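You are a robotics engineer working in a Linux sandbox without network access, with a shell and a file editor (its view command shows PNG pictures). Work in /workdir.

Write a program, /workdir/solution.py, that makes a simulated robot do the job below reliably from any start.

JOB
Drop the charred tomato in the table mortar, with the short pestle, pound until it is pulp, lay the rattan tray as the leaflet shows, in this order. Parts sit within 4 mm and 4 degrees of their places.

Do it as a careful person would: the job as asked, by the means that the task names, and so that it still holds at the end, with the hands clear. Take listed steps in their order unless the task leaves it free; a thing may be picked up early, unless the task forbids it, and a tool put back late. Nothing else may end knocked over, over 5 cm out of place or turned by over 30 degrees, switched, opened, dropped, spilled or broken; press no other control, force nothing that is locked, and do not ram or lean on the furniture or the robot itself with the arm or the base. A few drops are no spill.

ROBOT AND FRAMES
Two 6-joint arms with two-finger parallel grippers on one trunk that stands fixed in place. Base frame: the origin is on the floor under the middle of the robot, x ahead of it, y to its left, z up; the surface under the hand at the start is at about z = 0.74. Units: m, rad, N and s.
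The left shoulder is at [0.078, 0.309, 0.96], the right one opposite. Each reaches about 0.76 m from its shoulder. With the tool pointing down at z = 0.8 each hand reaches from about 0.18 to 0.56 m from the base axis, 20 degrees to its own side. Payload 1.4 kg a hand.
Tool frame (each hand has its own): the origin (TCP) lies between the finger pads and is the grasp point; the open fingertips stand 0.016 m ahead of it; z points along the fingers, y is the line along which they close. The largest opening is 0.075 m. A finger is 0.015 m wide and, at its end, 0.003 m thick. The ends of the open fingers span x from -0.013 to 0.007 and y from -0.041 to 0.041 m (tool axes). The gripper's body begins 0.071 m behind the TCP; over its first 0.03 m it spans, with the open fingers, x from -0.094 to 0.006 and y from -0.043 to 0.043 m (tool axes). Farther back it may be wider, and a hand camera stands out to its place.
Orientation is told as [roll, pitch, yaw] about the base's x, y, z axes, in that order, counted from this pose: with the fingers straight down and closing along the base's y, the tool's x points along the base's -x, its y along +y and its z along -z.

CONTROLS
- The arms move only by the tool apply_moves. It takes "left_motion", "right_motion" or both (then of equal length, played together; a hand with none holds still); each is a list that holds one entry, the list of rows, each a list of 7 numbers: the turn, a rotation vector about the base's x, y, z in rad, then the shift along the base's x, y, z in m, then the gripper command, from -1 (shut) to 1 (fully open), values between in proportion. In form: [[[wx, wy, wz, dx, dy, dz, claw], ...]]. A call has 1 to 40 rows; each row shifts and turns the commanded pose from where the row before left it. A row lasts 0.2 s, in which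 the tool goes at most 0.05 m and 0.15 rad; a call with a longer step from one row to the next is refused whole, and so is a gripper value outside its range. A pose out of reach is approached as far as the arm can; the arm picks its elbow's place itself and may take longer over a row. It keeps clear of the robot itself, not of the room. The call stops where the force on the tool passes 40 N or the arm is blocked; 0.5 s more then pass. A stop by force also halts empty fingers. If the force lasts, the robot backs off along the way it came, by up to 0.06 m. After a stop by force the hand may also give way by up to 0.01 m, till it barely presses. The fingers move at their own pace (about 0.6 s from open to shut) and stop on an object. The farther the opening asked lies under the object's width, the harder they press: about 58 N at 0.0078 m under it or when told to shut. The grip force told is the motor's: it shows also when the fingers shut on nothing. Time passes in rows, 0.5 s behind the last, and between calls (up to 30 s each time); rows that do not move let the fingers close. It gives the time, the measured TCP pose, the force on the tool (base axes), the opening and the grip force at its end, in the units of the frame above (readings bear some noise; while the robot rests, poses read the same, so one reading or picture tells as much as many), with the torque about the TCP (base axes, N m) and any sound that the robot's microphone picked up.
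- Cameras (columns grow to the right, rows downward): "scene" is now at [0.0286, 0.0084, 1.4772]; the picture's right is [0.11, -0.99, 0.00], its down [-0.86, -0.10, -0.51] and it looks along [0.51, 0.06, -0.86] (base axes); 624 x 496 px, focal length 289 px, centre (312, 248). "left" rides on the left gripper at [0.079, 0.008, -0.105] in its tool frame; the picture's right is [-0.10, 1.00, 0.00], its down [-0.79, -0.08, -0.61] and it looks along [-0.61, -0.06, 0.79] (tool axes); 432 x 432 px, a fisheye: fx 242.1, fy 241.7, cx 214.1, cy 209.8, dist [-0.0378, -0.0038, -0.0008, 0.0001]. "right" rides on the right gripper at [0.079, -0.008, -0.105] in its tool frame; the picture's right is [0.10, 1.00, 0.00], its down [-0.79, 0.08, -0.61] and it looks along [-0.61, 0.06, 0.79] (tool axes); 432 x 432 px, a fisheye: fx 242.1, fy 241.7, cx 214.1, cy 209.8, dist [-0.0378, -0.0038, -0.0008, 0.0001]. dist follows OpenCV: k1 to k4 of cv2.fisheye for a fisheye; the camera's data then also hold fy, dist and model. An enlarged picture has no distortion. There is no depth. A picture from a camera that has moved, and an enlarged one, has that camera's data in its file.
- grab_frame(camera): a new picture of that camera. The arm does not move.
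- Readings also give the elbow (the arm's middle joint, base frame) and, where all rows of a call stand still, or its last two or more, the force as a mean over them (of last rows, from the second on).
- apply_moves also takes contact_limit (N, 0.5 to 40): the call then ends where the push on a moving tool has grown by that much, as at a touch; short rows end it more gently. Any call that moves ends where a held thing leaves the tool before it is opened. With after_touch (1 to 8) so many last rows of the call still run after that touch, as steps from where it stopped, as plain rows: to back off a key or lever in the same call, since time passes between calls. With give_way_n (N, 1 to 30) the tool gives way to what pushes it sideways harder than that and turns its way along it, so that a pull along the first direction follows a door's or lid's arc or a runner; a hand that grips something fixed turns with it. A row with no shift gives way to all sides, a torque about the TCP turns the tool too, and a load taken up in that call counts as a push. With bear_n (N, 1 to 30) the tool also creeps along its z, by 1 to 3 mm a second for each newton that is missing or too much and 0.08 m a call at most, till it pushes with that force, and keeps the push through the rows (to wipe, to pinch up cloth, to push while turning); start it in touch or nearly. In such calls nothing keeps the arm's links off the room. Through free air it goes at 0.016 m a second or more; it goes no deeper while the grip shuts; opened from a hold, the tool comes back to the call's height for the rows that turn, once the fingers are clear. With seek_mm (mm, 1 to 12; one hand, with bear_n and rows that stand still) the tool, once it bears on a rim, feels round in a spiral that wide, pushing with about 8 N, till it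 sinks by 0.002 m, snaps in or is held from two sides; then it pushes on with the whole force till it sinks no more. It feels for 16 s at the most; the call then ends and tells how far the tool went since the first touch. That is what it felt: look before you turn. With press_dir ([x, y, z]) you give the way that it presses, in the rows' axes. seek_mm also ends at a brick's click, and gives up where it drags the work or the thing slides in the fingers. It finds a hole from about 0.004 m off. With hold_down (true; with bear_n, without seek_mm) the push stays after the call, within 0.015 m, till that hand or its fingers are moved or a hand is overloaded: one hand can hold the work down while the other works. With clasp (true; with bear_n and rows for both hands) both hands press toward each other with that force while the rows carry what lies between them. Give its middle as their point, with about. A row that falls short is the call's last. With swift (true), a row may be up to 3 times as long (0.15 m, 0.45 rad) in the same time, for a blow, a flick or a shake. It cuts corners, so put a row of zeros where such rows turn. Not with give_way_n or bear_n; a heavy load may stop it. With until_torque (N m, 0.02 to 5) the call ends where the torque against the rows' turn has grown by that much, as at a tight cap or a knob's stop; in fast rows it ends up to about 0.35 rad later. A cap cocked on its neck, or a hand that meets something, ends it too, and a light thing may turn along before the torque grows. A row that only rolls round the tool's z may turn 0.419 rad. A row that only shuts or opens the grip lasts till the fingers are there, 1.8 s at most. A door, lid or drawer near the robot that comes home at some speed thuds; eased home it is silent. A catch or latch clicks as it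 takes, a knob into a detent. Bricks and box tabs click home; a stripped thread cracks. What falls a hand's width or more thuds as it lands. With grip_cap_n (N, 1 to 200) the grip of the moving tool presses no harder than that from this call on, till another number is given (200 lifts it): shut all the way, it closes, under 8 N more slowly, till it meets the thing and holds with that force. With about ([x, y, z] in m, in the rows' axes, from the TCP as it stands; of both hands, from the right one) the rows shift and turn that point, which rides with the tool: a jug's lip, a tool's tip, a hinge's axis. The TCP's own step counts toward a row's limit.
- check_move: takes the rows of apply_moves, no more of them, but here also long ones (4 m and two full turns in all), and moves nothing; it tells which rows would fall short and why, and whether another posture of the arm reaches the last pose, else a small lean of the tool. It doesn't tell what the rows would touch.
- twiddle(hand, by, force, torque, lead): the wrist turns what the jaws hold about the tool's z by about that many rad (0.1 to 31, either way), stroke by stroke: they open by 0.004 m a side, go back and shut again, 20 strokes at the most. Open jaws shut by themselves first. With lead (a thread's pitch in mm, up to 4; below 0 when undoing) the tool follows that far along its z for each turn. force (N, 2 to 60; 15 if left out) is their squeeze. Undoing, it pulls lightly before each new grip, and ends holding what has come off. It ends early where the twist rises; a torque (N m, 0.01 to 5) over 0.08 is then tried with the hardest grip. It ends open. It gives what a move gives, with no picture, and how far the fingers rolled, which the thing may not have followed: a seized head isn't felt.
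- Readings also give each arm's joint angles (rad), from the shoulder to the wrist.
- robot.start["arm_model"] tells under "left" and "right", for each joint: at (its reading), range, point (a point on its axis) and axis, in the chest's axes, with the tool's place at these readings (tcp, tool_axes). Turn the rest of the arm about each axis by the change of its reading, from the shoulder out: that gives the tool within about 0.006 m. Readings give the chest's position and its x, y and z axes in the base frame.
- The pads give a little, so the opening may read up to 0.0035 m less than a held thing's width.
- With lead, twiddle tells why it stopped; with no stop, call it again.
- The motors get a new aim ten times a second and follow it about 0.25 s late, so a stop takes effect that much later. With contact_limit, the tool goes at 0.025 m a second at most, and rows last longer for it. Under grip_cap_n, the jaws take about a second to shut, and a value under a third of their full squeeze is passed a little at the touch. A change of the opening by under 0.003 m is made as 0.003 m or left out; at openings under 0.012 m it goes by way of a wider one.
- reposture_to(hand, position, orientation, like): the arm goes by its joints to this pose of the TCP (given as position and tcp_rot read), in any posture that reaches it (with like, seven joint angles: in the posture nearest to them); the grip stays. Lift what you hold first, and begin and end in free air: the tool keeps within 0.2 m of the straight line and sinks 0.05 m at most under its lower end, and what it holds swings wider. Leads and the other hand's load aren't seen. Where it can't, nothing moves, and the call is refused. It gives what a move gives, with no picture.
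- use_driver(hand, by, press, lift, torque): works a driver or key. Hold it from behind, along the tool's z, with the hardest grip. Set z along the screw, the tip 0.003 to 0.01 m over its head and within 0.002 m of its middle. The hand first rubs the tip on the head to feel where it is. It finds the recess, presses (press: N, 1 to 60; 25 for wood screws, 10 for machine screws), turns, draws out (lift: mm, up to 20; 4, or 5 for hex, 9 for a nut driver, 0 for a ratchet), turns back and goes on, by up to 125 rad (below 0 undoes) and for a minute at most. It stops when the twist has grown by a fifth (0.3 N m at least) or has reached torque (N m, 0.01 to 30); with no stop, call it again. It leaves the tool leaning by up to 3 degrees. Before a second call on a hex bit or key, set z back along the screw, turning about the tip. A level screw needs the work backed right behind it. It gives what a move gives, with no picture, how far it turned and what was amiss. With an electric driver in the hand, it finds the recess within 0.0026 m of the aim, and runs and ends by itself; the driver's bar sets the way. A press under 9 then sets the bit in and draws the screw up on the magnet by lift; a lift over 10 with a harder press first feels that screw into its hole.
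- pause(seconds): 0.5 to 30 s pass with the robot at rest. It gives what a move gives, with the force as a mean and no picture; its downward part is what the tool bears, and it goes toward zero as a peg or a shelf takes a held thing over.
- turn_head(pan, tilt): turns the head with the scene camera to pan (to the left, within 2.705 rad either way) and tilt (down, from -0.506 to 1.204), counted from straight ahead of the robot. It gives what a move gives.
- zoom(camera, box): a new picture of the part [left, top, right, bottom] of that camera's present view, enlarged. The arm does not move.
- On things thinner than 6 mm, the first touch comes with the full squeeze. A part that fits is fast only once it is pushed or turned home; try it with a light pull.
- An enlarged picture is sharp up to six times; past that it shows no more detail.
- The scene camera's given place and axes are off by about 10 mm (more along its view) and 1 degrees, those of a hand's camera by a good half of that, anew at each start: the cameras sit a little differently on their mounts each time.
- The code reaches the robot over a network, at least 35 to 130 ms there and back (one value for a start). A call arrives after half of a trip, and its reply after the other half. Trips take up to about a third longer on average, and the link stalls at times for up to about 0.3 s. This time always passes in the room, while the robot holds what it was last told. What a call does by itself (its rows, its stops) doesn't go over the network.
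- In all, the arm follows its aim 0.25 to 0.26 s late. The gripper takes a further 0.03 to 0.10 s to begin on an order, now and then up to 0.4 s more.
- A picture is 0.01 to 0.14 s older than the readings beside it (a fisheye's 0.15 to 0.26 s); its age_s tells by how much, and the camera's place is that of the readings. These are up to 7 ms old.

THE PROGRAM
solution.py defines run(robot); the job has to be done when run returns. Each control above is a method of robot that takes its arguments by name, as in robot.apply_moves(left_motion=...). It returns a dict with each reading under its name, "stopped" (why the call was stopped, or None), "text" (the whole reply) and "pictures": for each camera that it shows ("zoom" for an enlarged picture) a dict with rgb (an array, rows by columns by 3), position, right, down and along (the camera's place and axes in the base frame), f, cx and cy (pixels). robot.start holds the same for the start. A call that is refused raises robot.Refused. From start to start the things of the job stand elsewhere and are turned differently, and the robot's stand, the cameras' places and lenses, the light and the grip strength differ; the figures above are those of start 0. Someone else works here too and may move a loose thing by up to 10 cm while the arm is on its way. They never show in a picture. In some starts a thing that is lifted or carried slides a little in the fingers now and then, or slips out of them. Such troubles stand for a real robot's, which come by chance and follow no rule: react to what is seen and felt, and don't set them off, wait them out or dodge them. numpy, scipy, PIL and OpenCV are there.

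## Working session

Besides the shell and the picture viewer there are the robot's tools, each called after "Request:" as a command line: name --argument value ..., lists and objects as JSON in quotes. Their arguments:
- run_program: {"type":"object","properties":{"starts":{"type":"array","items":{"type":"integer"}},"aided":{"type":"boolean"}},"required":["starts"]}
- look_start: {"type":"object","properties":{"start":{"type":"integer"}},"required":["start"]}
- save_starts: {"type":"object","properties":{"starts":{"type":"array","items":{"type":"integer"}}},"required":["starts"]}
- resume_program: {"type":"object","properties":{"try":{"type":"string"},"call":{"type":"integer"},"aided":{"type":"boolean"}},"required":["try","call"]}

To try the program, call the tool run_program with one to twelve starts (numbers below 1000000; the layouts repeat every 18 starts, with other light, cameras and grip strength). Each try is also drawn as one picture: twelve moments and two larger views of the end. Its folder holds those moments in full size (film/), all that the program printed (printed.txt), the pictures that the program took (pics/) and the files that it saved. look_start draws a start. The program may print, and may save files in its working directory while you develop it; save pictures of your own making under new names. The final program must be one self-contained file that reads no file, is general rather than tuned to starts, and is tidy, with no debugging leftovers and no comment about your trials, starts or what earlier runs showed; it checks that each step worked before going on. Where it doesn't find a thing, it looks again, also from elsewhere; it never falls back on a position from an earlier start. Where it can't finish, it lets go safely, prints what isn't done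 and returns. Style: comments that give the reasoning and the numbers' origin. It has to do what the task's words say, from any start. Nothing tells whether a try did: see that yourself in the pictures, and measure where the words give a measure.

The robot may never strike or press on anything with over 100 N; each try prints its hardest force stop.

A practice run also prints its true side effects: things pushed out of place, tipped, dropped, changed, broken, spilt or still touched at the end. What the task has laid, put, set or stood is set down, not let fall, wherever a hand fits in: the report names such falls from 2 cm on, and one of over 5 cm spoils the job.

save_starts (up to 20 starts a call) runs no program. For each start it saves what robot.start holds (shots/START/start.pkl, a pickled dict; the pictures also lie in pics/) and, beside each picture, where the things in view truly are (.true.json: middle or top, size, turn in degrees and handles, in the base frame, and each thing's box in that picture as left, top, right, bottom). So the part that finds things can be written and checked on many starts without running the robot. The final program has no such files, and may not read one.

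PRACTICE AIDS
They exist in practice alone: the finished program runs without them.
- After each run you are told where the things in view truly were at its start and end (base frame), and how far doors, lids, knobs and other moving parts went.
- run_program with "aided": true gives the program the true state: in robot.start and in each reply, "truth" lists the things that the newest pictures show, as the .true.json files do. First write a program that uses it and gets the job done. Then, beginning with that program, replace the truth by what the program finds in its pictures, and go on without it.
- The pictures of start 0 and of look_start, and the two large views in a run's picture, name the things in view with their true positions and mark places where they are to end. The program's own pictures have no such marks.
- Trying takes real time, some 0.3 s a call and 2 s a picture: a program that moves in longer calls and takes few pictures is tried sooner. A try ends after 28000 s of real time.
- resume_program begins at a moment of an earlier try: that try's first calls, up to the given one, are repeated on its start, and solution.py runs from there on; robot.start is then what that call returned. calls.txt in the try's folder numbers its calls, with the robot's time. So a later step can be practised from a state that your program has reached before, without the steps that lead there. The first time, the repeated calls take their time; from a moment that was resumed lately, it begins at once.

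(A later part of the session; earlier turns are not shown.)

```bash
cd /workdir/dev; cat src/90_job*; cat t24.py; cat m4.py; cat ev.py hs.py tools.py
```

```text
# ---------------------------------------------------------------------------------------------
# The job
# ---------------------------------------------------------------------------------------------

# The steps in their order; from the mortar on they are the leaflet's.
STEPS = {"tomato": "the tomato in the mortar", "pulp": "the tomato pounded to pulp",
         "pestle": "the pestle back in its cup", "mortar": "the mortar in the tray's middle ring",
         "aubergine": "an aubergine in each small ring", "basket": "a basket in each large ring",
         "rice ball": "a rice ball in each basket", "lid": "a lid on each basket"}
TOLERANCE = 4 * MM
NEARBY = 0.015      # a part this near its place is in or on its vessel


class Job:
    def __init__(self, robot):
        self.robot, self.table = robot, Table(robot)
        self.arms = [Arm(robot, self.table, hand) for hand in SIDE]
        self.whole_tomato, self.pulped = None, False
        self.settings = {}  # how often each part has been set into a place
        self.passed = set()  # the steps that have once been seen done

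    # --- looking ---

    def prepare(self):
        """Finds the parts and calibrates both arms."""
        for arm in self.arms:
            arm.forget()
            arm.park()
        self.table.survey()
        before = self.table.tray.p
        for arm in self.arms:
            arm.calibrate()
            arm.park()
        self.review()
        if norm(self.table.tray.p - before) > 2 * MM:
            raise Setback("the tray was moved while the arms were measured against it")
        self.scout()

    def review(self):
        for arm in self.arms:
            arm.park()
        self.table.review([arm.load for arm in self.arms])

    def scout(self):
        """The hands look for whatever the scene camera misses."""
        table = self.table
        for spot in [np.r_[mat.mean(0), TABLE] for mat in table.mats] + [table.tray.p]:
            arm = min(self.arms, key=lambda a: norm(shoulder(a.hand) - spot))
            if table.missing() and arm.load is None:
                axes = tool_axes(bearing(arm, spot), 0.3)
                arm.travel(arm.within_reach(spot + [-0.02, 0, 0.22], axes), axes)
                table.search([arm.look()])
                arm.park()

    def unfilled(self, kind, allowed):
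        """The places that lack a thing of this kind, and the things that are in no place."""
        things, empty = self.table.all(kind), []
        for place in self.table.places(kind):
            seated = [t for t in things if norm(t.p - place.p) < allowed(t) and t.lean < PERCHED]
            things = [t for t in things if t not in seated]
            empty += [] if seated else [place]
        return empty, things

    def leeway(self, thing):
        """How far off its place a part is left alone.

        The scene camera errs by 0.5 mm, and seldom by 1.4 mm, so at first that much is taken off
        the tolerance.  It widens with each setting, as one more would hardly do better, and once
        the step is passed.  The heavy mortar only has to stand in its ring, which leaves it 3.5 mm
        of play.  Parts without a ring are centred by their vessels or lie too deep in them to be
        taken again, and a filled basket has no room for a finger.
        """
        filled = any(norm((t.p - thing.p)[:2]) < NEARBY for t in self.table.all("rice ball"))
        if thing.kind not in RINGS or filled:
            return NEARBY
        if thing.kind in self.passed | {"mortar"}:
            return TOLERANCE + 0.8 * MM
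        return TOLERANCE - 1.4 * MM + 0.5 * MM * (self.settings.get(thing, 1) - 1)

    def done(self, step, allowed=None):
        if step == "pulp" or (step == "tomato" and self.whole_tomato):
            return step == "tomato" or self.pulped
        return (len(self.table.places(step)) == STOCK[step]
                and not self.unfilled(step, allowed or self.leeway)[0])

    # --- carrying ---

    def is_free(self, thing, spots):
        """Whether the thing would have 15 mm to spare at each of these spots."""
        return np.all([(norm((spots - t.p)[..., :2]) > t.shape.radius + thing.shape.radius + 0.015)
                       | (t is self.table.tray) * (spots[..., 2] > TABLE + TRAY_FLOOR / 2)
                       for t in self.table.things if t is not thing], axis=0)

    def spare_places(self, thing, awkwardness):
        """A few free places for the thing off the tray, the least awkward first."""
        table, radius = self.table, min(thing.shape.radius, 0.04)   # the mortar's foot is no wider
        spots = table.ground(table.tray.p + lattice(np.arange(-0.3, 0.1, 0.01),
                                                    np.arange(-0.5, 0.5, 0.01), [0]))
        # Between the mats there is sure to be table, but a mat's rim is no place to stand.
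        between = cv2.convexHull(np.vstack(table.mats).astype(np.float32))[:, 0]
        spots = spots[(depth_within(between, spots) > radius) & self.is_free(thing, spots)
                      & (abs(table.inside_mats(spots)) > radius + 0.012)
                      & (spots[:, 2] < TABLE + TRAY_FLOOR / 2) & (norm(spots - thing.p) > 0.02)]
        chosen = []
        for spot in sorted(spots, key=awkwardness):
            if len(chosen) < 7 and all(norm(spot - other) > 0.05 for other in chosen):
                chosen.append(spot)
        return [Place(None, spot) for spot in chosen]

    def spare_rings(self, thing):
        rings = self.table.places(thing.kind) if thing.kind in RINGS else []
        return [ring for ring in rings if self.is_free(thing, ring.p)]

    def direct(self, things, place):
        """The cheaper arm's way to bring one of the things to place: its cost and its moves."""
        plans = [(*plan(arm, things, place.p)[:2], arm) for arm in self.arms]
        cost, thing, arm = min(plans, key=lambda option: option[0])
        return cost, [(arm, thing, place)] if thing else []

    def roundabout(self, first, stop, things, place):
        """The same with one of the first things brought to a stop beforehand."""
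        cost, moves = self.direct(first, stop)
        if moves:
            moved = moves[0][1]
            origin, moved.p = moved.p, stop.p
            more, rest = self.direct([moved] if moved in things else things, place)
            moved.p = origin
            cost, moves = cost + more + 2, moves + rest
        return cost, moves

    def moves(self, things, place):
        """The moves that bring one of the things to place.

        Where no arm does that well, the thing is set down on the way for the other arm.  Where
        it is hemmed in, a neighbour is set aside; not the pestle, which cannot stand by itself.
        """
        def out_of_reach(spot):
            return max(norm(spot - shoulder(hand)) for hand in SIDE)

        def clearance(spot):
            return min(norm(spot - t.p) for t in things)

        # A comfortable move costs under 3, and a tight vessel adds up to 11 to that.
        options = [self.direct(things, place)]
        if options[0][0] > 3 + 11 * (things[0].kind in ("tomato", "rice ball")):
            stops = self.spare_rings(things[0]) + self.spare_places(things[0], out_of_reach)
            options += [self.roundabout(things, stop, things, place) for stop in stops]
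        neighbours = [t for t in self.table.things
                      if t.kind in GRASPS and t.kind != "pestle" and t not in things]
        for other in sorted(neighbours, key=lambda t: clearance(t.p) - t.shape.radius)[:3]:
            if not any(np.isfinite(cost) for cost, _ in options):
                stops = self.spare_places(other, lambda spot: -clearance(spot))
                options += [self.roundabout([other], stop, things, place) for stop in stops]
        cost, moves = min(options, key=lambda option: option[0])
        if not np.isfinite(cost):
            raise Setback(f"no arm can bring the {things[0].kind} to its place")
        return moves

    def carry(self, things, place):
        for arm, thing, stop in self.moves(things, place):
            pose = plan(arm, [thing], stop.p)[2]
            if pose is None or thing in self.table.lost:
                raise Setback(f"the {thing.kind} cannot be taken over")
            pick(arm, thing, pose)
            put(arm, stop)
            self.settings[thing] = self.settings.get(thing, 0) + (stop is place)
            self.review()

    # --- the steps ---

    def lay(self, kind):
        """Brings one thing of this kind to a place that lacks one."""
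        empty, things = self.unfilled(kind, self.leeway)
        if not (empty and things):
            raise Setback(f"a {kind if empty else SEATS[kind][0]} is not to be seen")
        for place in empty:
            askew = [t for t in things if norm((t.p - place.p)[:2]) < 2 * t.shape.radius]
            if askew:
                return self.carry(askew, place)
        return self.carry(things, empty[0])

    def make_pulp(self):
        """Pounds the tomato, puts the pestle back, and judges the result by touch and by colour."""
        table = self.table
        if not all(table.all(kind) for kind in ("pestle", "mortar", "cup")):
            raise Setback("pestle, cup and mortar are not all to be seen")
        pestle, mortar = table.all("pestle")[0], table.all("mortar")[0]
        plans = [(*plan(arm, [pestle], mortar.p + 0.05 * UP), arm) for arm in self.arms]
        _, _, pose, arm = min(plans, key=lambda option: option[0])
        if pose is None:
            raise Setback("no arm can bring the pestle to the mortar")
        # From here on the tomato loses its shape, and only its colour is watched.
        self.whole_tomato = self.whole_tomato or table.redness(mortar)
        table.things, table.stock["tomato"] = [t for t in table.things if t.kind != "tomato"], 0
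        pick(arm, pestle, pose)
        arm.origin = table.places("pestle")[0], arm.origin[1]
        flattened = pound(arm, mortar)
        put(arm, *arm.origin)
        self.review()
        # Pulp is at least 2.5 times as bright as the charred skin and the shade beside it.
        self.pulped = flattened and table.redness(mortar) > 1.6 * self.whole_tomato

    def put_back(self, arm):
        """Takes the load to where it came from.

        The next attempt goes to a free place near by, if the load can stand by itself.
        """
        if not self.table.trusted:
            self.review()
        place, axes = arm.origin
        spares = self.spare_places(arm.load, lambda spot: abs(norm(spot - place.p) - 0.04))
        for spare in spares if arm.load.kind != "pestle" else ():
            with suppress(Setback):
                arm.origin = spare, placing_stance(arm, spare.p)[0]
                break
        if place.vessel is None and not self.is_free(arm.load, place.p):
            place, axes = arm.origin
        put(arm, place, axes)

    def recover(self):
        """Frees the hands and finds out how things stand."""
        for arm in self.arms:
            if arm.load is not None:
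                try:
                    arm.grip(0, rows=8)
                except Setback:
                    self.table.lose(arm.load)
                    arm.load = arm.hold = None
                else:
                    self.put_back(arm)
        self.review()
        self.scout()

    def insist(self, action, times=3):
        """Does something, anew after each setback; the last one is passed on."""
        for _ in range(times - 1):
            try:
                return action()
            except (Setback, self.robot.Refused) as setback:
                print(f"Trying again: {setback}.")
        return action()

    def work(self):
        """Takes the first step that the pictures do not show as done, till none is left."""
        self.insist(self.prepare)
        attempts = {step: 5 + 3 * STOCK.get(step, 0) for step in STEPS}
        while step := next((step for step in STEPS if not self.done(step)), None):
            if attempts[step] == 0:
                raise Setback("too many attempts at one step")
            attempts[step] -= 1
            self.passed.update(list(STEPS)[:list(STEPS).index(step)])
            try:
                self.make_pulp() if step == "pulp" else self.lay(step)
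            except (Setback, self.robot.Refused) as setback:
                print(f"Trying again: {setback}.")
                try:
                    self.insist(self.recover, times=2)
                except (Setback, self.robot.Refused):
                    self.insist(self.withdraw)
                    self.insist(self.recover)

    def withdraw(self):
        """Sets down by touch what is still held, where it came from if it can, and parks."""
        for arm in self.arms:
            if arm.holds_load():
                above = arm.origin[0].p + 0.1 * UP
                with suppress(Setback, self.robot.Refused):
                    arm.travel(*holding_pose(arm, above, swung(arm.pose()[1], bearing(arm, above))))
                arm.lower(self.table.ground(arm.load.p))
                arm.relax()
                let_go(arm)
            arm.load = arm.hold = None
            arm.park()

    def report(self):
        # A pestle has more play in its cup than the parts on the tray are allowed, and a lid that
        # sits level is centred by its basket better than the scene camera can tell.
        for step, text in STEPS.items():
            if not self.done(step, lambda t: NEARBY if t.kind in ("pestle", "lid") else TOLERANCE):
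                print(f"Not done: {text}.")


def run(robot):
    job = Job(robot)
    # Whatever ends the work, be it a fit that breaks down, the hands still let go and withdraw.
    for stage in (job.work, lambda: job.insist(job.withdraw)):
        try:
            stage()
        except Exception as trouble:
            print(f"Giving up: {trouble}.")
    job.report()
from ev import *
import re
kind=sys.argv[1]; rows=[]
vec=lambda l:np.array(re.search(r'\[(.*?)\]',l)[1].split(),float)
for d in sorted(sum([glob.glob(f'/workdir/runs/{a}*') for a in sys.argv[2:]],[])):
    R=records(d); calls={r['n']:r for r in R if r['kind']=='call'}; L=open(d+'/log.txt').read().split('\n'); F=frame(R)
    for i,l in enumerate(L):
        if f'DONE {kind}' not in l: continue
        n=int(l.split()[0]); done=vec(l); back=lambda w:next(x for x in L[i::-1] if w in x)
        low,rel,place=vec(back('  lower')),vec(back('release off')),vec(back(' PUT'))/1e3
        r=[r for r in R if r['kind']=='look' and r['n']<n][-1]; p,ax=r['pose']; t=Thing(*r['arm']['hold']); m=p+ax@mid(t)
        tr,tilt=true_mid(calls[r['n']],kind,m,F)
        fin=np.nanmean([true_mid(calls[k],kind,place+MID[kind]*MM*UP,F)[0] for k in range(n-3,n+1)],0)-place
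        tg=heading(azimuth_of(ax)); s=np.cross(UP,tg); sign=np.sign((p-m)@s) if GRASPS[kind].wall else 1; B=np.array([tg,sign*s])[:,:2]
        row=[B@x[:2] for x in ((tr-m)*1e3,low,rel,fin*1e3,done)]+[fin[:2]*1e3-done[:2]]; rows.append(row)
        if norm(row[3])>float(os.environ.get('M',0)): print(d[14:],r['arm']['hand'][0],int(sign),'az%.0f'%np.degrees(azimuth_of(ax)),'T%.0f e%.1f'%(tilt,np.degrees(np.arccos((ax@t.axes)[2,2]))),*[f'{w}({a:.1f},{b:.1f})' for w,(a,b) in zip(('hold','low','rel','true','seen'),row)])
A=np.array(rows); print(len(A),'mean',np.nanmean(A,0).ravel(),'\nstd',np.nanstd(A,0).ravel()); print('true radius sorted top',np.sort(norm(A[:,3])[np.isfinite(A[:,3,0])])[-12:],'seen',np.sort(norm(A[:,4]))[-12:])
from ev import *
import re
kind=os.environ.get('K','mortar'); rows=[]
vec=lambda l:np.array(re.search(r'\[(.*?)\]',l)[1].split(),float)
for d in sorted(sum([glob.glob(f'/workdir/runs/{a}*') for a in sys.argv[1:]],[])):
    R=records(d); calls={r['n']:r for r in R if r['kind']=='call'}; L=open(d+'/log.txt').read().split('\n'); F=frame(R)
    for i,l in enumerate(L):
        if f'DONE {kind}' not in l: continue
        back=lambda w:next(x for x in L[i::-1] if w in x); N=lambda w:int(back(w).split()[0])
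        place=vec(back(' PUT'))/1e3; n=int(l.split()[0])
        r=[r for r in R if r['kind']=='look' and r['n']<n][-1]; a=arm_from(d,R,r,False); row=[]
        for k in (r['n'],N('  settle'),N('  settle')+1,N('  lower'),N('release off'),N('release off')+1,n):
            a.reading=calls[k]['reply'] if 'left_position' in calls[k]['reply'] else a.reading; a.follow_load()
            tr,T=true_mid(calls[k],kind,place+0.05*UP,F)
            row.append((tr-mid(a.load))[:2]*1e3 if k<=N('  lower') and len(row)<4 else (tr-place)[:2]*1e3)
            if len(row)==4: row.append((tr-place)[:2]*1e3); TT=T
        rows.append(np.array(row)*[1,-SIDE[a.hand]]); print(d[14:],a.hand[0],*[f'({x:.1f},{y:.1f})' for x,y in row],TT,vec(back('  settle')))
A=np.array(rows); print('err look/settle/step1/lower | true lower/relax/open/end'); print(np.nanmean(A,0).T); print(np.nanstd(A,0).T); print(np.nanmean(np.diff(A,axis=1),0).T); print(np.nanstd(np.diff(A,axis=1),0).T)
"""evaluation helpers: truth in my frame"""
from chk import *
MID={'tomato':16,'mortar':40.5,'pestle':70,'basket':34,'rice ball':22,'lid':26,'aubergine':16.5}
def frame(R):
    """rigid map truth->mine, from the first reviews"""
    A,B=[],[]; calls={r['n']:r for r in R if r['kind']=='call'}
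    for rv in [r for r in R if r['kind']=='review']:
        for n in range(rv['first']-1,rv['n']+1):
            for x in items(calls[n]['reply'].get('truth') or []) if n in calls else []:
                k=KIND.get(x['name'])
                if k in ('basket','aubergine','lid','rice ball','mortar','tray'):
                    c=[t[1] for t in rv['table']['things'] if t[0]==k and norm(t[1][:2]-x["centre"][:2])<0.045]
                    if c: A.append(x['centre'][:2]); B.append(c[0][:2])
    A,B=np.array(A),np.array(B); M=cv2.estimateAffinePartial2D(A*1e3,B*1e3,ransacReprojThreshold=2)[0]
    return lambda c: np.r_[M[:,:2]@np.array(c[:2])+M[:,2]/1e3,c[2]]
def true_mid(call,kind,near,F):
    L=[(F(x['centre']),x['tilt']) for x in items(call['reply'].get('truth') or []) if KIND.get(x['name'])==kind]
    L=[x for x in L if norm(x[0]-near)<0.05]
    return min(L,key=lambda x:norm(x[0]-near)) if L else (np.full(3,np.nan),np.nan)
def mid(t): return t.p+t.axes[:,2]*MID[t.kind]*MM
"""held-part cases with truth"""
from ev import *
def cases(kind,*runs,only=None):
    for d in sorted(sum([glob.glob(f'/workdir/runs/{a}*') for a in runs],[])):
        if not os.path.exists(d+'/rec.pkl'): continue
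        R=records(d); calls={r['n']:r for r in R if r['kind']=='call'}
        try: F=frame(R)
        except Exception: continue
        prev=None
        for r in R:
            if r['kind']!='look' or r.get('glance'): continue
            h=r['arm']['hold']; fresh=not prev; prev=h
            if not(h and h[0]==kind) or (only and r['n'] not in only): continue
            a,v=look_view(d,R,r); p,ax=r['pose']; tr,tilt=true_mid(calls[r['n']],kind,p+ax@mid(Thing(*h)),F)
            def reset(a=a,r=r): a.hold=Thing(*r['before']['arm']['hold']); a.follow_load()
            yield f"{d[14:17]}_{d[23:]}/{r['n']}",a,v,fresh,tr,tilt,reset
import sys,os,json,glob,pickle,time
sys.path.insert(0,'/workdir/dev')
import build; open('/workdir/dev/sol.py','w').write(build.source())
import sol
from sol import *
from PIL import Image
np.set_printoptions(precision=2,suppress=True,linewidth=200)
KIND={'charred tomato':'tomato','table mortar':'mortar','short pestle':'pestle','rattan tray':'tray','rice basket':'basket','sticky rice ball':'rice ball','basket lid':'lid','round aubergine':'aubergine'}
def pic(f):
    d=json.load(open(f.replace('.png','.json'))); d['rgb']=np.array(Image.open(f).convert('RGB')); return d
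def true_things(T):
    if isinstance(T,int): T=json.load(open(f'/workdir/shots/{T%18}/pics/000_scene.true.json'))['things']
    L=[Thing(KIND[t['name']],[*t['centre'][:2],t['foot_top_z'][0]]) for t in T if t['name'] in KIND]
    return L+[Thing('cup',t.p) for t in L if t.kind=='pestle']
def mont(ims,cols,out='/tmp/a.png'):
    h=max(i.shape[0] for i in ims); w=max(i.shape[1] for i in ims); W=np.zeros((h*((len(ims)+cols-1)//cols),w*min(cols,len(ims)),3),np.uint8)
    for k,i in enumerate(ims): W[h*(k//cols):h*(k//cols)+i.shape[0],w*(k%cols):w*(k%cols)+i.shape[1]]=i if i.ndim==3 else i[...,None]
    Image.fromarray(W).save(out)
def draw(v,pts,scale=1.,img=None,col=(0,255,255),r=0):
    if img is None: img=cv2.resize(v.rgb.astype(np.uint8),None,fx=scale,fy=scale,interpolation=cv2.INTER_CUBIC)
    for u in np.round((np.asarray(pts)+0.5)*scale-0.5).astype(int):
        if abs(u).max()<9999: cv2.circle(img,tuple(int(x) for x in u),r,col,-1)
    return img
def rdir(r): return r if os.path.isdir(str(r)) else sorted(glob.glob(f'/workdir/runs/*{r}'))[-1]
def records(d):
    f=open(rdir(d)+'/rec.pkl','rb'); out=[]
    while True:
        try: out.append(pickle.load(f))
        except Exception: return out
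_P={}
def npic(d,n):
    d=rdir(d)
    if d not in _P: _P[d]=dict(zip([r['n'] for r in records(d) if r['kind']=='call' and r['name'] in('zoom','grab_frame')][::-1],sorted((f for f in glob.glob(d+'/pics/*.png') if '/000_' not in f),key=lambda f:-int(os.path.basename(f).split('_')[0]))))
    return pic(_P[d][n])
class Replay:
    Refused=KeyError
    def __init__(s,d,n,reading=None):
        s.d=rdir(d); s.n=n; root=open(s.d+'/parent.txt').read() if os.path.exists(s.d+'/parent.txt') else s.d; s.start=dict(reading or {},pictures={c:pic(f'{root}/pics/000_{c}.png') for c in ('scene','left','right')})
    def grab_frame(s,camera): s.n+=1; return {'pictures':{camera:npic(s.d,s.n-1)}}
    def zoom(s,camera,box): s.n+=1; return {'pictures':{'zoom':npic(s.d,s.n-1)}}
_W={}
def table_from(d,R,r,t,n,reading=None):
    T=Table(Replay(d,n,reading)); T.things=[Thing(*x) for x in t['things']]; T.tray=T.all('tray')[0]; T.mats,T.stock=t['mats'],t['stock']; T.camera.p,T.camera.axes=t['cam']
    w=[x for x in R if x['kind']=='weave' and x['n']<n][0]
    if (d,w['n']) not in _W:
        v=View(dict(T.robot.start['pictures']['scene'],rgb=w['rgb']),T.cast); v.p,v.axes=w['pose']; v.focal,v.centre=w['focal'],w['centre']; _W.clear(); _W[d,w['n']]=Weave(v,Thing(*w['tray']),[Thing(*w['tray'])])
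    T.weave=_W[d,w['n']]; T.weave.tray=T.tray; return T
def arm_from(d,R,r,before=True):
    s=r['before'] if before else r; st=s['arm']; T=table_from(d,R,r,s['table'],r['n'],st['reading']); a=Arm(T.robot,T,st['hand']); a.__dict__.update({k:v for k,v in st.items() if k!='cast'}); a.sightings=list(a.sightings)
    a.calibrated=True; a.hold=Thing(*st['hold']) if st['hold'] else None; a.load=T.things[st['load']] if st['load'] is not None else None; return a
def overlay(v,things,scale=1.,hi=None):
    im=draw(v,np.zeros((0,2)),scale)
    for t in things: draw(v,visible_outline(v,t,things)[1],scale,im,(255,0,255) if t is hi else (0,255,255),int(scale>1.6))
    return im
def look_view(d,R,r):
    a=arm_from(d,R,r,False); v=a.picture(); mask_gripper(v,a.read('grip_width')); p,ax=r['pose']; v.p,v.axes=p+ax@a.mount[0],ax@a.mount[1]; return a,v
def label(im,s): return cv2.putText(np.ascontiguousarray(im),str(s),(4,im.shape[0]-8),0,.6,(255,255,0),2)

if os.path.exists('/tmp/a.png') and 'KEEP' not in os.environ: os.remove('/tmp/a.png')
def scatter(x,y,c=None,title='',w=260,h=240):
    x,y=np.array(x,float),np.array(y,float); im=np.full((h,w,3),255,np.uint8); x0,x1,y0,y1=x.min(),x.max()+1e-9,y.min(),y.max()+1e-9
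    X=lambda v:int(10+(v-x0)/(x1-x0)*(w-20)); Y=lambda v:int(h-20-(v-y0)/(y1-y0)*(h-40))
    cv2.line(im,(X(0),0),(X(0),h),(200,200,200)); cv2.line(im,(0,Y(0)),(w,Y(0)),(200,200,200)); cv2.rectangle(im,(0,0),(w-1,h-1),(0,0,0))
    for k in range(len(x)): cv2.circle(im,(X(x[k]),Y(y[k])),2,[(0,0,255),(255,0,0),(0,160,0),(200,0,200),(0,180,180),(200,150,0),(0,0,0)][int(c[k])%7 if c is not None else 0],-1)
    cv2.putText(im,f'{title} y {y0:.1f}..{y1:.1f}',(3,12),0,.4,(0,0,0)); cv2.putText(im,f'x {x0:.1f}..{x1:.1f}',(3,h-4),0,.4,(0,0,0)); return im
```

```bash
cd /workdir/dev; for d in /workdir/runs/027*; do echo $d; awk '/PICK .* mortar/{f=1} f' $d/log.txt | cut -c1-150 | tail -22; done; cat src/40_fit.py | sed -n 1,140p
```

```text
/workdir/runs/027_start102
124 194   sight mortar [-0.   0.5  0. ]
125 196   settle 1 [-1.9 -3.3  4.3] [ 1.6 -1.3  2.5] ang 0.2
127 197   look [0.1 1.  0.1] [0.1 0.  0.1]
130 201   settle 3 [1.4 2.2 2.8] [-0.4  0.4 -1.1] ang 0.2
130 201   gripped w 35.5 f 0.0
133 205   gripped w 10.1 f 59.7
133 205   look [-0.8 -0.9 -0.7] [-0.   0.2  0. ] held [-1.8  9.  -3.3] [-6.  -0.3  2.5] lean 5.9
133 205  PUT [522.9  29.5 808.5]
135 213   gripped w 9.8 f 60.1
135 213   look [ 0.9 -1.  -0.3] [-0.5 -0.1  0.1] held [2.7 0.5 1. ] [-0.5  1.7  0.4] lean 6.0
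137 215   gripped w 9.8 f 59.9
137 215   look [ 0.2 -0.  -0.7] [-0.  0.  0.] held [ 0. -0.  0.] [0. 0. 0.] lean 1.8
138 217   settle 1 [ -3.2  -3.6 -14.1] [-0.2 -0.6 -2.1] ang 0.9
139 217   glance [-0.1  0.   0. ] [-0.   0.1  0. ]
139 217   settle 0 [-0.4 -0.5 -2. ] [-0.4 -0.5 -2. ] ang 0.9
142 221   lower 3 [ 1.  -1.1 -0.7] F [-5.  -4.  -5.6]
144 222   glance [-1.2  2.7  1.8] [ 0.3 -0.2  0.3]
146 224   glance [-0.  -0.2 -0.3] [-0.2 -0.  -0.3]
146 224   release off [ 2.1  1.  -0.2] lean 0.3 F [ 1.   0.6 -0.9]
152 234 review mortar [-1.8 -0.7 -0. ]
152 234 DONE mortar [ 0.3  0.3 -0. ]
152 234 end: real 555 cpu 50
/workdir/runs/027_start110
117 187   gripped w 34.7 f 0.0
120 192   gripped w 10.7 f 56.7
120 192   look [-0.3  0.2 -1.2] [-0.1  0.1 -0. ] held [-4.  10.7 -3.3] [-6.  -0.9  5. ] lean 6.7
120 192  PUT [515.2  42.5 808.5]
122 199   gripped w 10.7 f 56.3
122 199   look [ 0.1 -1.6 -0.1] [-0.2 -0.2  0.1] held [0.5 0.4 0.9] [0.3 0.4 0.4] lean 4.7
124 201   gripped w 10.7 f 55.8
124 201   look [ 0.2 -0.5 -0.5] [-0.1  0.1 -0. ] held [ 0.  0. -0.] [0. 0. 0.] lean 1.7
129 207   settle 5 [-1.3 -5.1 -8.7] [-0.4  0.  -0.3] ang 0.1
130 207   glance [-0.4  1.2  0.6] [0.1 0.  0.1]
131 208   settle 1 [-0.9  1.4  0.3] [0.2 0.3 0.8] ang 0.2
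132 208   glance [-0.9  1.1 -0.3] [-0.1  0.1  0.2]
134 211   settle 2 [-1.   1.3  0.4] [-0.2  0.1  0.4] ang 0.2
135 211   glance [-0.   0.2  0.7] [ 0.1 -0.1 -0. ]
135 211   settle 0 [-0.1  0.5  1.1] [-0.1  0.5  1.1] ang 0.2
137 214   lower 2 [-1.4 -0.5 -0.2] F [ 0.6  1.  -4.5]
139 215   glance [ 0.8 -0.3  1.4] [ 0.1 -0.2 -0.1]
141 217   glance [ 0.3 -0.3  0.1] [-0.1 -0.  -0. ]
141 217   release off [-0.3 -1.1 -0.7] lean 0.2 F [ 0.5  0.  -0.1]
147 227 review
147 227 DONE mortar [-1.3 -1.  -0. ]
147 227 end: real 539 cpu 49
/workdir/runs/027_start114
117 181   sight mortar [ 0.7 -0.5  0. ]
117 181   settle 0 [-1.   2.8  8. ] [-1.   2.8  8. ] ang 0.4
119 183   look [-0.2 -1.   2.2] [-0.1 -0.1 -0. ]
121 186   settle 2 [-1.2  0.4  1.6] [-0.5 -0.9  0.3] ang 0.4
121 186   gripped w 33.6 f 0.1
124 190   gripped w 10.1 f 55.1
124 190   look [-1.4  0.9 -3.1] [0.2 0.4 0. ] held [ -5.1 -11.    1.4] [ 8.4 -4.2 -3.1] lean 5.5
124 190  PUT [542.7 112.8 808.5]
126 199   gripped w 9.9 f 55.1
126 199   look [ 1.8 -1.4 -0. ] [ 0.1 -0.1 -0. ] held [-0.  0. -0.] [0. 0. 0.] lean 4.1
128 204   gripped w 9.9 f 54.8
128 204   look [-0.   0.1 -0.2] [-0.1  0.  -0.1] held [-0.  0. -0.] [0. 0. 0.] lean 0.8
130 210   settle 2 [-2.8  0.3 -3.5] [-1.1 -0.3 -1.3] ang 0.2
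131 210   glance [ 0.3 -0.   0.3] [ 0. -0.  0.]
131 210   settle 0 [-0.7 -0.2 -1.1] [-0.7 -0.2 -1.1] ang 0.1
134 213   lower 3 [ 0.1 -1.1  0.4] F [ 1.4 -0.7 -4.1]
136 214   glance [ 0.2 -0.5  2. ] [-0.2 -0.2  0.1]
138 217   glance [ 0.   0.1 -0.3] [-0.  -0.  -0.1]
138 217   release off [-0.7  0.  -1.6] lean 0.2 F [-0.5  1.5 -0.5]
144 225 review mortar [-2.3  1.4 -0. ]
144 225 DONE mortar [-3.   1.4 -0. ]
144 225 end: real 506 cpu 57
/workdir/runs/027_start116
117 180   gripped w 34.6 f 0.0
120 185   gripped w 9.7 f 55.8
120 185   look [-0.5  0.9 -1.2] [0.1 0.2 0.2] held [-2.4  7.3 -1.8] [-4.9 -0.5  3.8] lean 5.4
120 185  PUT [446.5  59.2 808.5]
122 191   gripped w 9.7 f 56.0
122 191   look [ 0.3 -2.9 -0.7] [-0.3 -0.3 -0.1] held [ 0. -0.  0.] [0. 0. 0.] lean 4.2
124 196   gripped w 9.7 f 56.5
124 196   look [ 0.3 -0.3 -0.2] [-0.1  0.1 -0. ] held [ 0. -0.  0.] [0. 0. 0.] lean 0.8
126 199   settle 2 [ 1.  -3.5 -2.2] [-0.3  1.  -1. ] ang 0.2
127 199   glance [-0.3  0.5  0.4] [-0. -0.  0.]
128 201   settle 1 [-0.6  1.4 -0.6] [-0.2  1.  -0.4] ang 0.1
129 201   glance [-0.4  0.5  0.1] [-0.  0.  0.]
130 202   settle 1 [-0.6  1.5 -0.3] [0.  0.7 0. ] ang 0.2
131 202   glance [-0.5  0.8 -0. ] [-0.   0.   0.1]
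132 204   settle 1 [-0.6  1.3 -0. ] [-0.5  0.1  0.8] ang 0.3
135 206   lower 3 [0.7 1.1 1.8] F [ 1.8 -0.2 -4.7]
137 208   glance [-0.4  0.9  1.7] [ 0.2 -0.1  0. ]
139 210   glance [ 0.2  0.1 -0.1] [-0. -0. -0.]
139 210   release off [0.7 1.7 3. ] lean 0.6 F [-1.2 -0.4 -0.8]
145 219 review mortar [-2.2 -1.7 -0. ]
145 219 DONE mortar [-1.5 -0.  -0. ]
145 219 end: real 509 cpu 54
/workdir/runs/027_start117
123 183   gripped w 34.4 f 0.0
126 187   gripped w 10.4 f 59.2
126 187   look [-0.3 -0.1 -0.3] [-0.1  0.1  0. ] held [-3.8  8.8 -2.4] [-6.1 -2.5  1.3] lean 4.6
126 187  PUT [470.4  29.1 808.5]
128 194   gripped w 10.4 f 58.9
128 194   look [ 0.1 -2.3 -1.1] [-0.2 -0.2  0.1] held [ 2.2  0.6 -0.9] [0.5 2.7 1.5] lean 6.7
130 199   gripped w 10.4 f 59.1
130 199   look [ 0.2  0.2 -0. ] [-0.2  0.1 -0.2] held [-0. -0. -0.] [0. 0. 0.] lean 1.8
132 202   settle 2 [ -3.3  -4.9 -10.2] [-1.  -0.4 -0.8] ang 0.5
133 202   glance [-0.5  1.1 -0.4] [-0.   0.1  0.2]
135 205   settle 2 [-1.8  0.7 -1.2] [-1.   0.5  1.1] ang 0.2
136 205   glance [-0.7  1.   0.6] [ 0.1 -0.1  0.2]
137 206   settle 1 [-1.7  1.6  1.8] [-0.4  0.5  2.9] ang 0.4
138 206   glance [-0.3  0.2 -1. ] [-0.   0.2 -0. ]
139 208   settle 1 [-0.9  0.7  1.9] [ 0.4 -0.8  1. ] ang 0.2
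143 212   lower 4 [ 0.6 -0.1 -1.5] F [-5.8 -2.9 -3.4]
145 213   glance [1.  0.1 1.6] [ 0.3 -0.1 -0.2]
147 215   glance [ 0.3 -1.   0.3] [ 0.1 -0.  -0.1]
147 215   release off [ 1.6 -0.8 -0. ] lean 0.4 F [-1.3 -1.4  0.2]
153 224 review mortar [ 1.5 -0.3  0. ]
153 224 DONE mortar [ 3.1 -1.1  0. ]
153 224 end: real 512 cpu 52
/workdir/runs/027_start118
120 193   look [-0.7  1.   0.6] [-0.   0.1  0.3]
121 195   settle 1 [-1.1  1.7  1.5] [-0.6  0.2  0.4] ang 0.4
121 195   gripped w 34.6 f 0.1
124 199   gripped w 9.9 f 53.0
124 199   look [ 0.   0.2 -0.5] [ 0.1  0.1 -0.1] held [-2.5 -7.8 -2.2] [ 4.5 -0.1 -4.6] lean 6.2
124 199  PUT [497.3  66.1 808.5]
126 209   gripped w 9.9 f 52.9
126 209   look [-0.1 -0.9 -0.3] [-0.1  0.2  0. ] held [0. 0. 0.] [0. 0. 0.] lean 4.9
128 211   gripped w 9.9 f 53.2
128 211   look [-0.1 -0.  -0.1] [ 0.  0. -0.] held [ 1.   1.  -2.1] [1.1 0.5 1.6] lean 1.5
130 214   settle 2 [-7.  -2.9 -5.4] [-0.5 -0.5 -2. ] ang 0.3
131 214   glance [-0.8  0.9 -0.7] [-0.  -0.   0.2]
132 216   settle 1 [-1.2  0.5 -2.7] [-0.3 -0.7 -3.1] ang 0.4
133 216   glance [-0.3  0.1  0.4] [0. 0. 0.]
133 216   settle 0 [-0.7 -0.6 -2.7] [-0.7 -0.6 -2.7] ang 0.4
136 220   lower 3 [0.4 0.1 0.3] F [-0.4  1.2 -4.2]
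138 221   glance [0.9 0.1 1.3] [ 0.1 -0.3 -0.1]
140 224   glance [ 0.9 -0.8 -0.2] [-0.1 -0.1 -0.1]
140 224   release off [0.4 0.1 0.3] lean 0.3 F [-0.2 -0.2  0.3]
146 235 review mortar [1.5 0.5 0. ]
146 235 DONE mortar [1.9 0.6 0. ]
146 235 end: real 534 cpu 54
/workdir/runs/027_start50
124 194   look [-0.6 -0.7  0. ] [ 0.1 -0.  -0.1]
127 197   settle 3 [-1.6  0.4  1.1] [-0.1 -0.1 -0.3] ang 0.2
127 197   gripped w 33.9 f 0.1
130 201   gripped w 10.1 f 55.6
130 201   look [-0.6  0.6 -2. ] [ 0.3  0.1 -0.1] held [-2.2 -8.  -2.4] [ 4.8 -0.3 -3.3] lean 5.1
130 201  PUT [544.4  85.8 808.5]
132 212   gripped w 10.1 f 55.4
132 212   look [ 1.2 -0.3  0.9] [-0.1  0.1  0.1] held [-0.  0. -0.] [0. 0. 0.] lean 4.2
134 214   gripped w 10.1 f 54.8
134 214   look [ 0.2  0.8 -0.4] [-0.1  0.1 -0. ] held [-0.  0. -0.] [0. 0. 0.] lean 0.8
136 217   settle 2 [-1.3  1.3 -7.5] [ 0.6 -0.4  0.3] ang 0.2
137 217   glance [ 0.1 -0.4 -0.7] [0.1 0.  0.1]
140 221   settle 3 [ 0.7 -0.7 -0.5] [ 0.5 -0.8  2.1] ang 0.2
141 221   glance [-0.4  0.1  0.3] [ 0. -0. -0.]
141 221   settle 0 [ 0.1 -0.7  2.4] [ 0.1 -0.7  2.4] ang 0.2
145 225   lower 4 [ 2.4 -0.6  2.6] F [ 1.4  0.6 -3.6]
147 226   glance [ 0.  -1.6  1.3] [-0.2 -0.1 -0.1]
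149 228   glance [ 0.3 -0.2 -0.1] [-0.1 -0.  -0.1]
149 228   release off [ 3.7 -1.8  2.9] lean 1.0 F [-0.9  0.1  0.3]
155 237 review mortar [-3.2  1.3 -0. ]
155 237 DONE mortar [ 0.5 -0.5 -0. ]
155 237 end: real 567 cpu 54
/workdir/runs/027_start51
117 178   sight mortar [-0.  -0.6  0. ]
117 178   settle 0 [1.8 1.9 8.8] [1.8 1.9 8.8] ang 0.5
119 181   look [-0.1 -0.4 -0.3] [0.1 0.1 0. ]
119 181   settle 0 [-0.  -0.4  0. ] [-0.  -0.4  0. ] ang 0.3
119 181   gripped w 34.2 f 0.0
122 185   gripped w 10.6 f 52.9
122 185   look [-0.5 -0.4 -1.3] [ 0.1  0.1 -0.2] held [ -7.7 -10.8   4.1] [ 7.6 -5.8 -4.4] lean 6.7
122 185  PUT [487.8  91.6 808.5]
124 195   gripped w 10.6 f 53.1
124 195   look [ 0.8  0.2 -0.1] [ 0.1  0.  -0.1] held [ 5.3  1.4 -6.3] [-0.4  5.4 -0.6] lean 8.6
126 200   gripped w 10.6 f 52.8
126 200   look [-0.4 -0.7 -0.4] [ 0.1  0.  -0. ] held [-0.  0. -0.] [0. 0. 0.] lean 1.3
129 204   settle 3 [-5.   2.9 -6.4] [-0.7  0.2 -0.9] ang 0.3
130 204   glance [0.2 0.1 0.1] [-0.   0.1  0. ]
130 204   settle 0 [-0.5  0.3 -0.9] [-0.5  0.3 -0.9] ang 0.4
133 208   lower 3 [-1.6  0.9  0.6] F [-0.6 -0.8 -4.6]
135 209   glance [1.  0.8 1.5] [-0.3 -0.2  0.2]
137 211   glance [-0.1 -0.1  0. ] [ 0.   0.  -0.1]
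137 211   release off [-1.3  1.  -0.4] lean 0.2 F [-0.9  0.6  0.6]
143 219 review mortar [ 1.7 -1.3  0. ]
143 219 DONE mortar [ 0.4 -0.2  0. ]
143 219 end: real 525 cpu 54
# ---------------------------------------------------------------------------------------------
# Fitting outlines and the weave
# ---------------------------------------------------------------------------------------------

EDGE_WEIGHTS = np.float32([0.7, 2.5, 1.5])  # hue counts most, since shadows have edges too


def doubt(across, up, lean=1e-5, yaw=1e-5):
    """Standard deviations of a pose, in the base's axes."""
    return np.array([across, across, up, lean, lean, yaw])


KNOWN = doubt(0.8 * MM, 0.5 * MM, 0.02)  # as the scene camera has measured it; no shape is perfect
STANDING = doubt(0.02, 0.01 * MM)        # upright on a known floor, anywhere near
EDGE_NOISE, SWELL = 0.5, 0.2             # pixels, of one edge point and of a whole outline's width


def visible_outline(view, thing, others=()):
    """The outline's points that nothing hides, their pixels, and the normals in the picture."""
    points, tangents, outward = thing.outline(view.p)
    pixels = view.project(points)
    normals = unit(view.project(points + 1e-5 * tangents) - pixels)[:, ::-1] * [-1, 1]
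    normals *= np.sign(((view.project(points + 1e-5 * outward) - pixels) * normals).sum(1))[:, None]
    seen = view.shows(pixels)
    blockers = [thing] + [t for t in others if t is not thing]
    way = first_hit(blockers, view.p, view.rays((pixels + 1.5 * normals)[seen]))
    seen[seen] = way > norm(points[seen] - view.p) - 6 * MM
    return points[seen], pixels[seen], normals[seen]


def mostly_hidden(view, thing, others):
    return len(visible_outline(view, thing, others)[0]) < 0.3 * len(visible_outline(view, thing)[0])


def find_edges(view, kind, pixels, normals, reach):
    """The offset along each normal to the material's edge, and whether there is one."""
    steps = np.arange(-reach - 2, reach + 2.01, 0.5)
    sideways = np.arange(-2, 3)[:, None, None] * normals[:, ::-1] * [-1, 1]
    places = (pixels + sideways)[:, :, None] + normals[:, None] * steps[:, None]
    tone, rgb = sample(view.tones, places).mean(0), sample(view.rgb, places).mean(0)
    steps = steps[4:-4]
    inside, outside = (tone[:, :-8] + tone[:, 2:-6]) / 2, (tone[:, 8:] + tone[:, 6:-2]) / 2
    strength = norm((inside - outside) * EDGE_WEIGHTS) * view.shows(places[2, :, 4:-4])
    strength /= 1 + (hue_gap(tone[:, :-8], kind) / 0.2) ** 2
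    best = (strength * np.exp(-0.5 * (steps / reach) ** 2)).argmax(1)
    # Logarithms would drag a blurred edge to its dark side, so it is centred on plain values.
    weight = norm(rgb[:, 2:-6] - rgb[:, 6:-2]) ** 3 * (abs(steps - steps[best, None]) < 1.6)
    offsets = (weight * steps).sum(1) / (weight.sum(1) + 1e-9)
    return offsets, strength[np.arange(len(best)), best] > 0.1


def support(view, thing, others=()):
    """The share of the thing's visible outline that the picture bears out."""
    points, pixels, normals = visible_outline(view, thing, others)
    if len(points) < 10:
        return 0.0
    # The tomato is no true solid of revolution: its radius varies by 2.5 mm either way.
    slack = (3 if thing.kind == "tomato" else 0.4) * MM
    allowed = 0.7 + slack * view.focal[0] / norm(thing.middle - view.p)
    offsets, found = find_edges(view, thing.kind, pixels, normals, np.ceil(allowed + 2))
    return np.mean(found & (abs(offsets) < allowed))


def cover(view, thing, others=()):
    """The share of the thing's visible surface that has its material's hue."""
    points = thing.p + thing.shape.skin(150) @ thing.axes.T
    points += 0.15 * (thing.middle - points)
    pixels, rays = view.project(points), unit(points - view.p)
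    hidden = first_hit([t for t in others if t is not thing], view.p, rays)
    seen = view.shows(pixels) & (thing.hit(view.p, rays) < hidden)
    matching = hue_gap(sample(view.tones, pixels[seen]), thing.kind) == 0
    if thing.kind == "mortar":  # its shaded side is too dark to have a hue
        matching |= sample(view.rgb, pixels[seen]).max(1) < 25
    return matching.sum() / max(seen.sum(), 10)


def likeness(view, thing, others=()):
    """From 0 to 1.  Up to half of the tomato's skin is charred and has no telling hue."""
    coloured = 0.5 if thing.kind == "tomato" else 0.9
    return min(support(view, thing, others), cover(view, thing, others) / coloured)


def fit(views, doubts, others=(), reaches=(6, 3, 2), camera=None, marks=None):
    """Shifts things, and the camera if wanted, till the outlines lie on the pictures' edges.

    views share one camera pose.  doubts maps each thing to how well its pose is known.  others
    only hide.  camera is (pivot, doubt).  marks are (points, pixels) known in the first view.
    Returns the covariance of the camera's shift and turn about the pivot.
    """
    pivot, camera_doubt = camera or (views[0].p, doubt(1e-6, 1e-6, 1e-6, 1e-6))
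    # Light and background make an outline seem a little wider or narrower.  That is a seventh
    # unknown for each thing, lest it be taken for a change of distance.
    prior = np.concatenate([np.r_[d, SWELL] for d in (camera_doubt, *doubts.values())]) ** -2.0
    total, information = np.zeros(len(prior)), np.diag(prior)

    def equations(pull, points, k=None, thing=None):
        rows = np.zeros((len(points), len(prior)))
        rows[:, :6] = -np.hstack([pull, np.cross(points - pivot, pull)])
        if thing is not None:
            rows[:, 7 * k:7 * k + 6] = np.hstack([pull, np.cross(points - thing.hinge, pull)])
            rows[:, 7 * k + 6] = 1
        return rows

    for reach in reaches:
        rows, gaps, weights = [], [], []
        for view in views:
            for k, thing in enumerate(doubts, 1):
                points, pixels, normals = visible_outline(view, thing, {*doubts, *others})
                if len(points) == 0:
                    continue
                offsets, found = find_edges(view, thing.kind, pixels, normals, reach)
                pull = (normals[:, None] @ view.slopes(points))[:, 0]
                rows.append(equations(pull, points, k, thing))
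                gaps.append(offsets)
                # Points nearer together than 20 pixels share their errors.
                spacing = thing.shape.step * view.focal[0] / norm(points - view.p)
                weights.append(found * np.minimum(1, spacing / 20))
        if marks is not None:
            points, pixels = marks
            rows.append(equations(views[0].slopes(points).reshape(-1, 3), points.repeat(2, 0)))
            gaps.append((pixels - views[0].project(points)).ravel())
            weights.append(np.full(pixels.size, 2.0))
        if not rows:
            break
        rows, gaps, weights = np.vstack(rows), np.concatenate(gaps), np.concatenate(weights)
        step = np.zeros(len(prior))
        # Edges that disagree with the rest lose their weight by and by.
        for scale in np.array([4, 1, 0.5, 0.3, 0.3, 0.3]) * reach:
            trust = 1 / (1 + ((gaps - rows @ step) / scale) ** 2)
            weighted = rows.T * (weights * trust / EDGE_NOISE ** 2)
            information = weighted @ rows + np.diag(prior)
            step = np.linalg.solve(information, weighted @ gaps - prior * total)
        step[6::7] = 0
        total += step
        for view in views:
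            view.p = pivot + step[:3] + rot(step[3:6]) @ (view.p - pivot)
            view.axes = rot(step[3:6]) @ view.axes
        for thing, change in zip(doubts, step.reshape(-1, 7)[1:, :6]):
            thing.p = thing.hinge + change[:3] + rot(change[3:]) @ (thing.p - thing.hinge)
            thing.axes = rot(change[3:]) @ thing.axes
```

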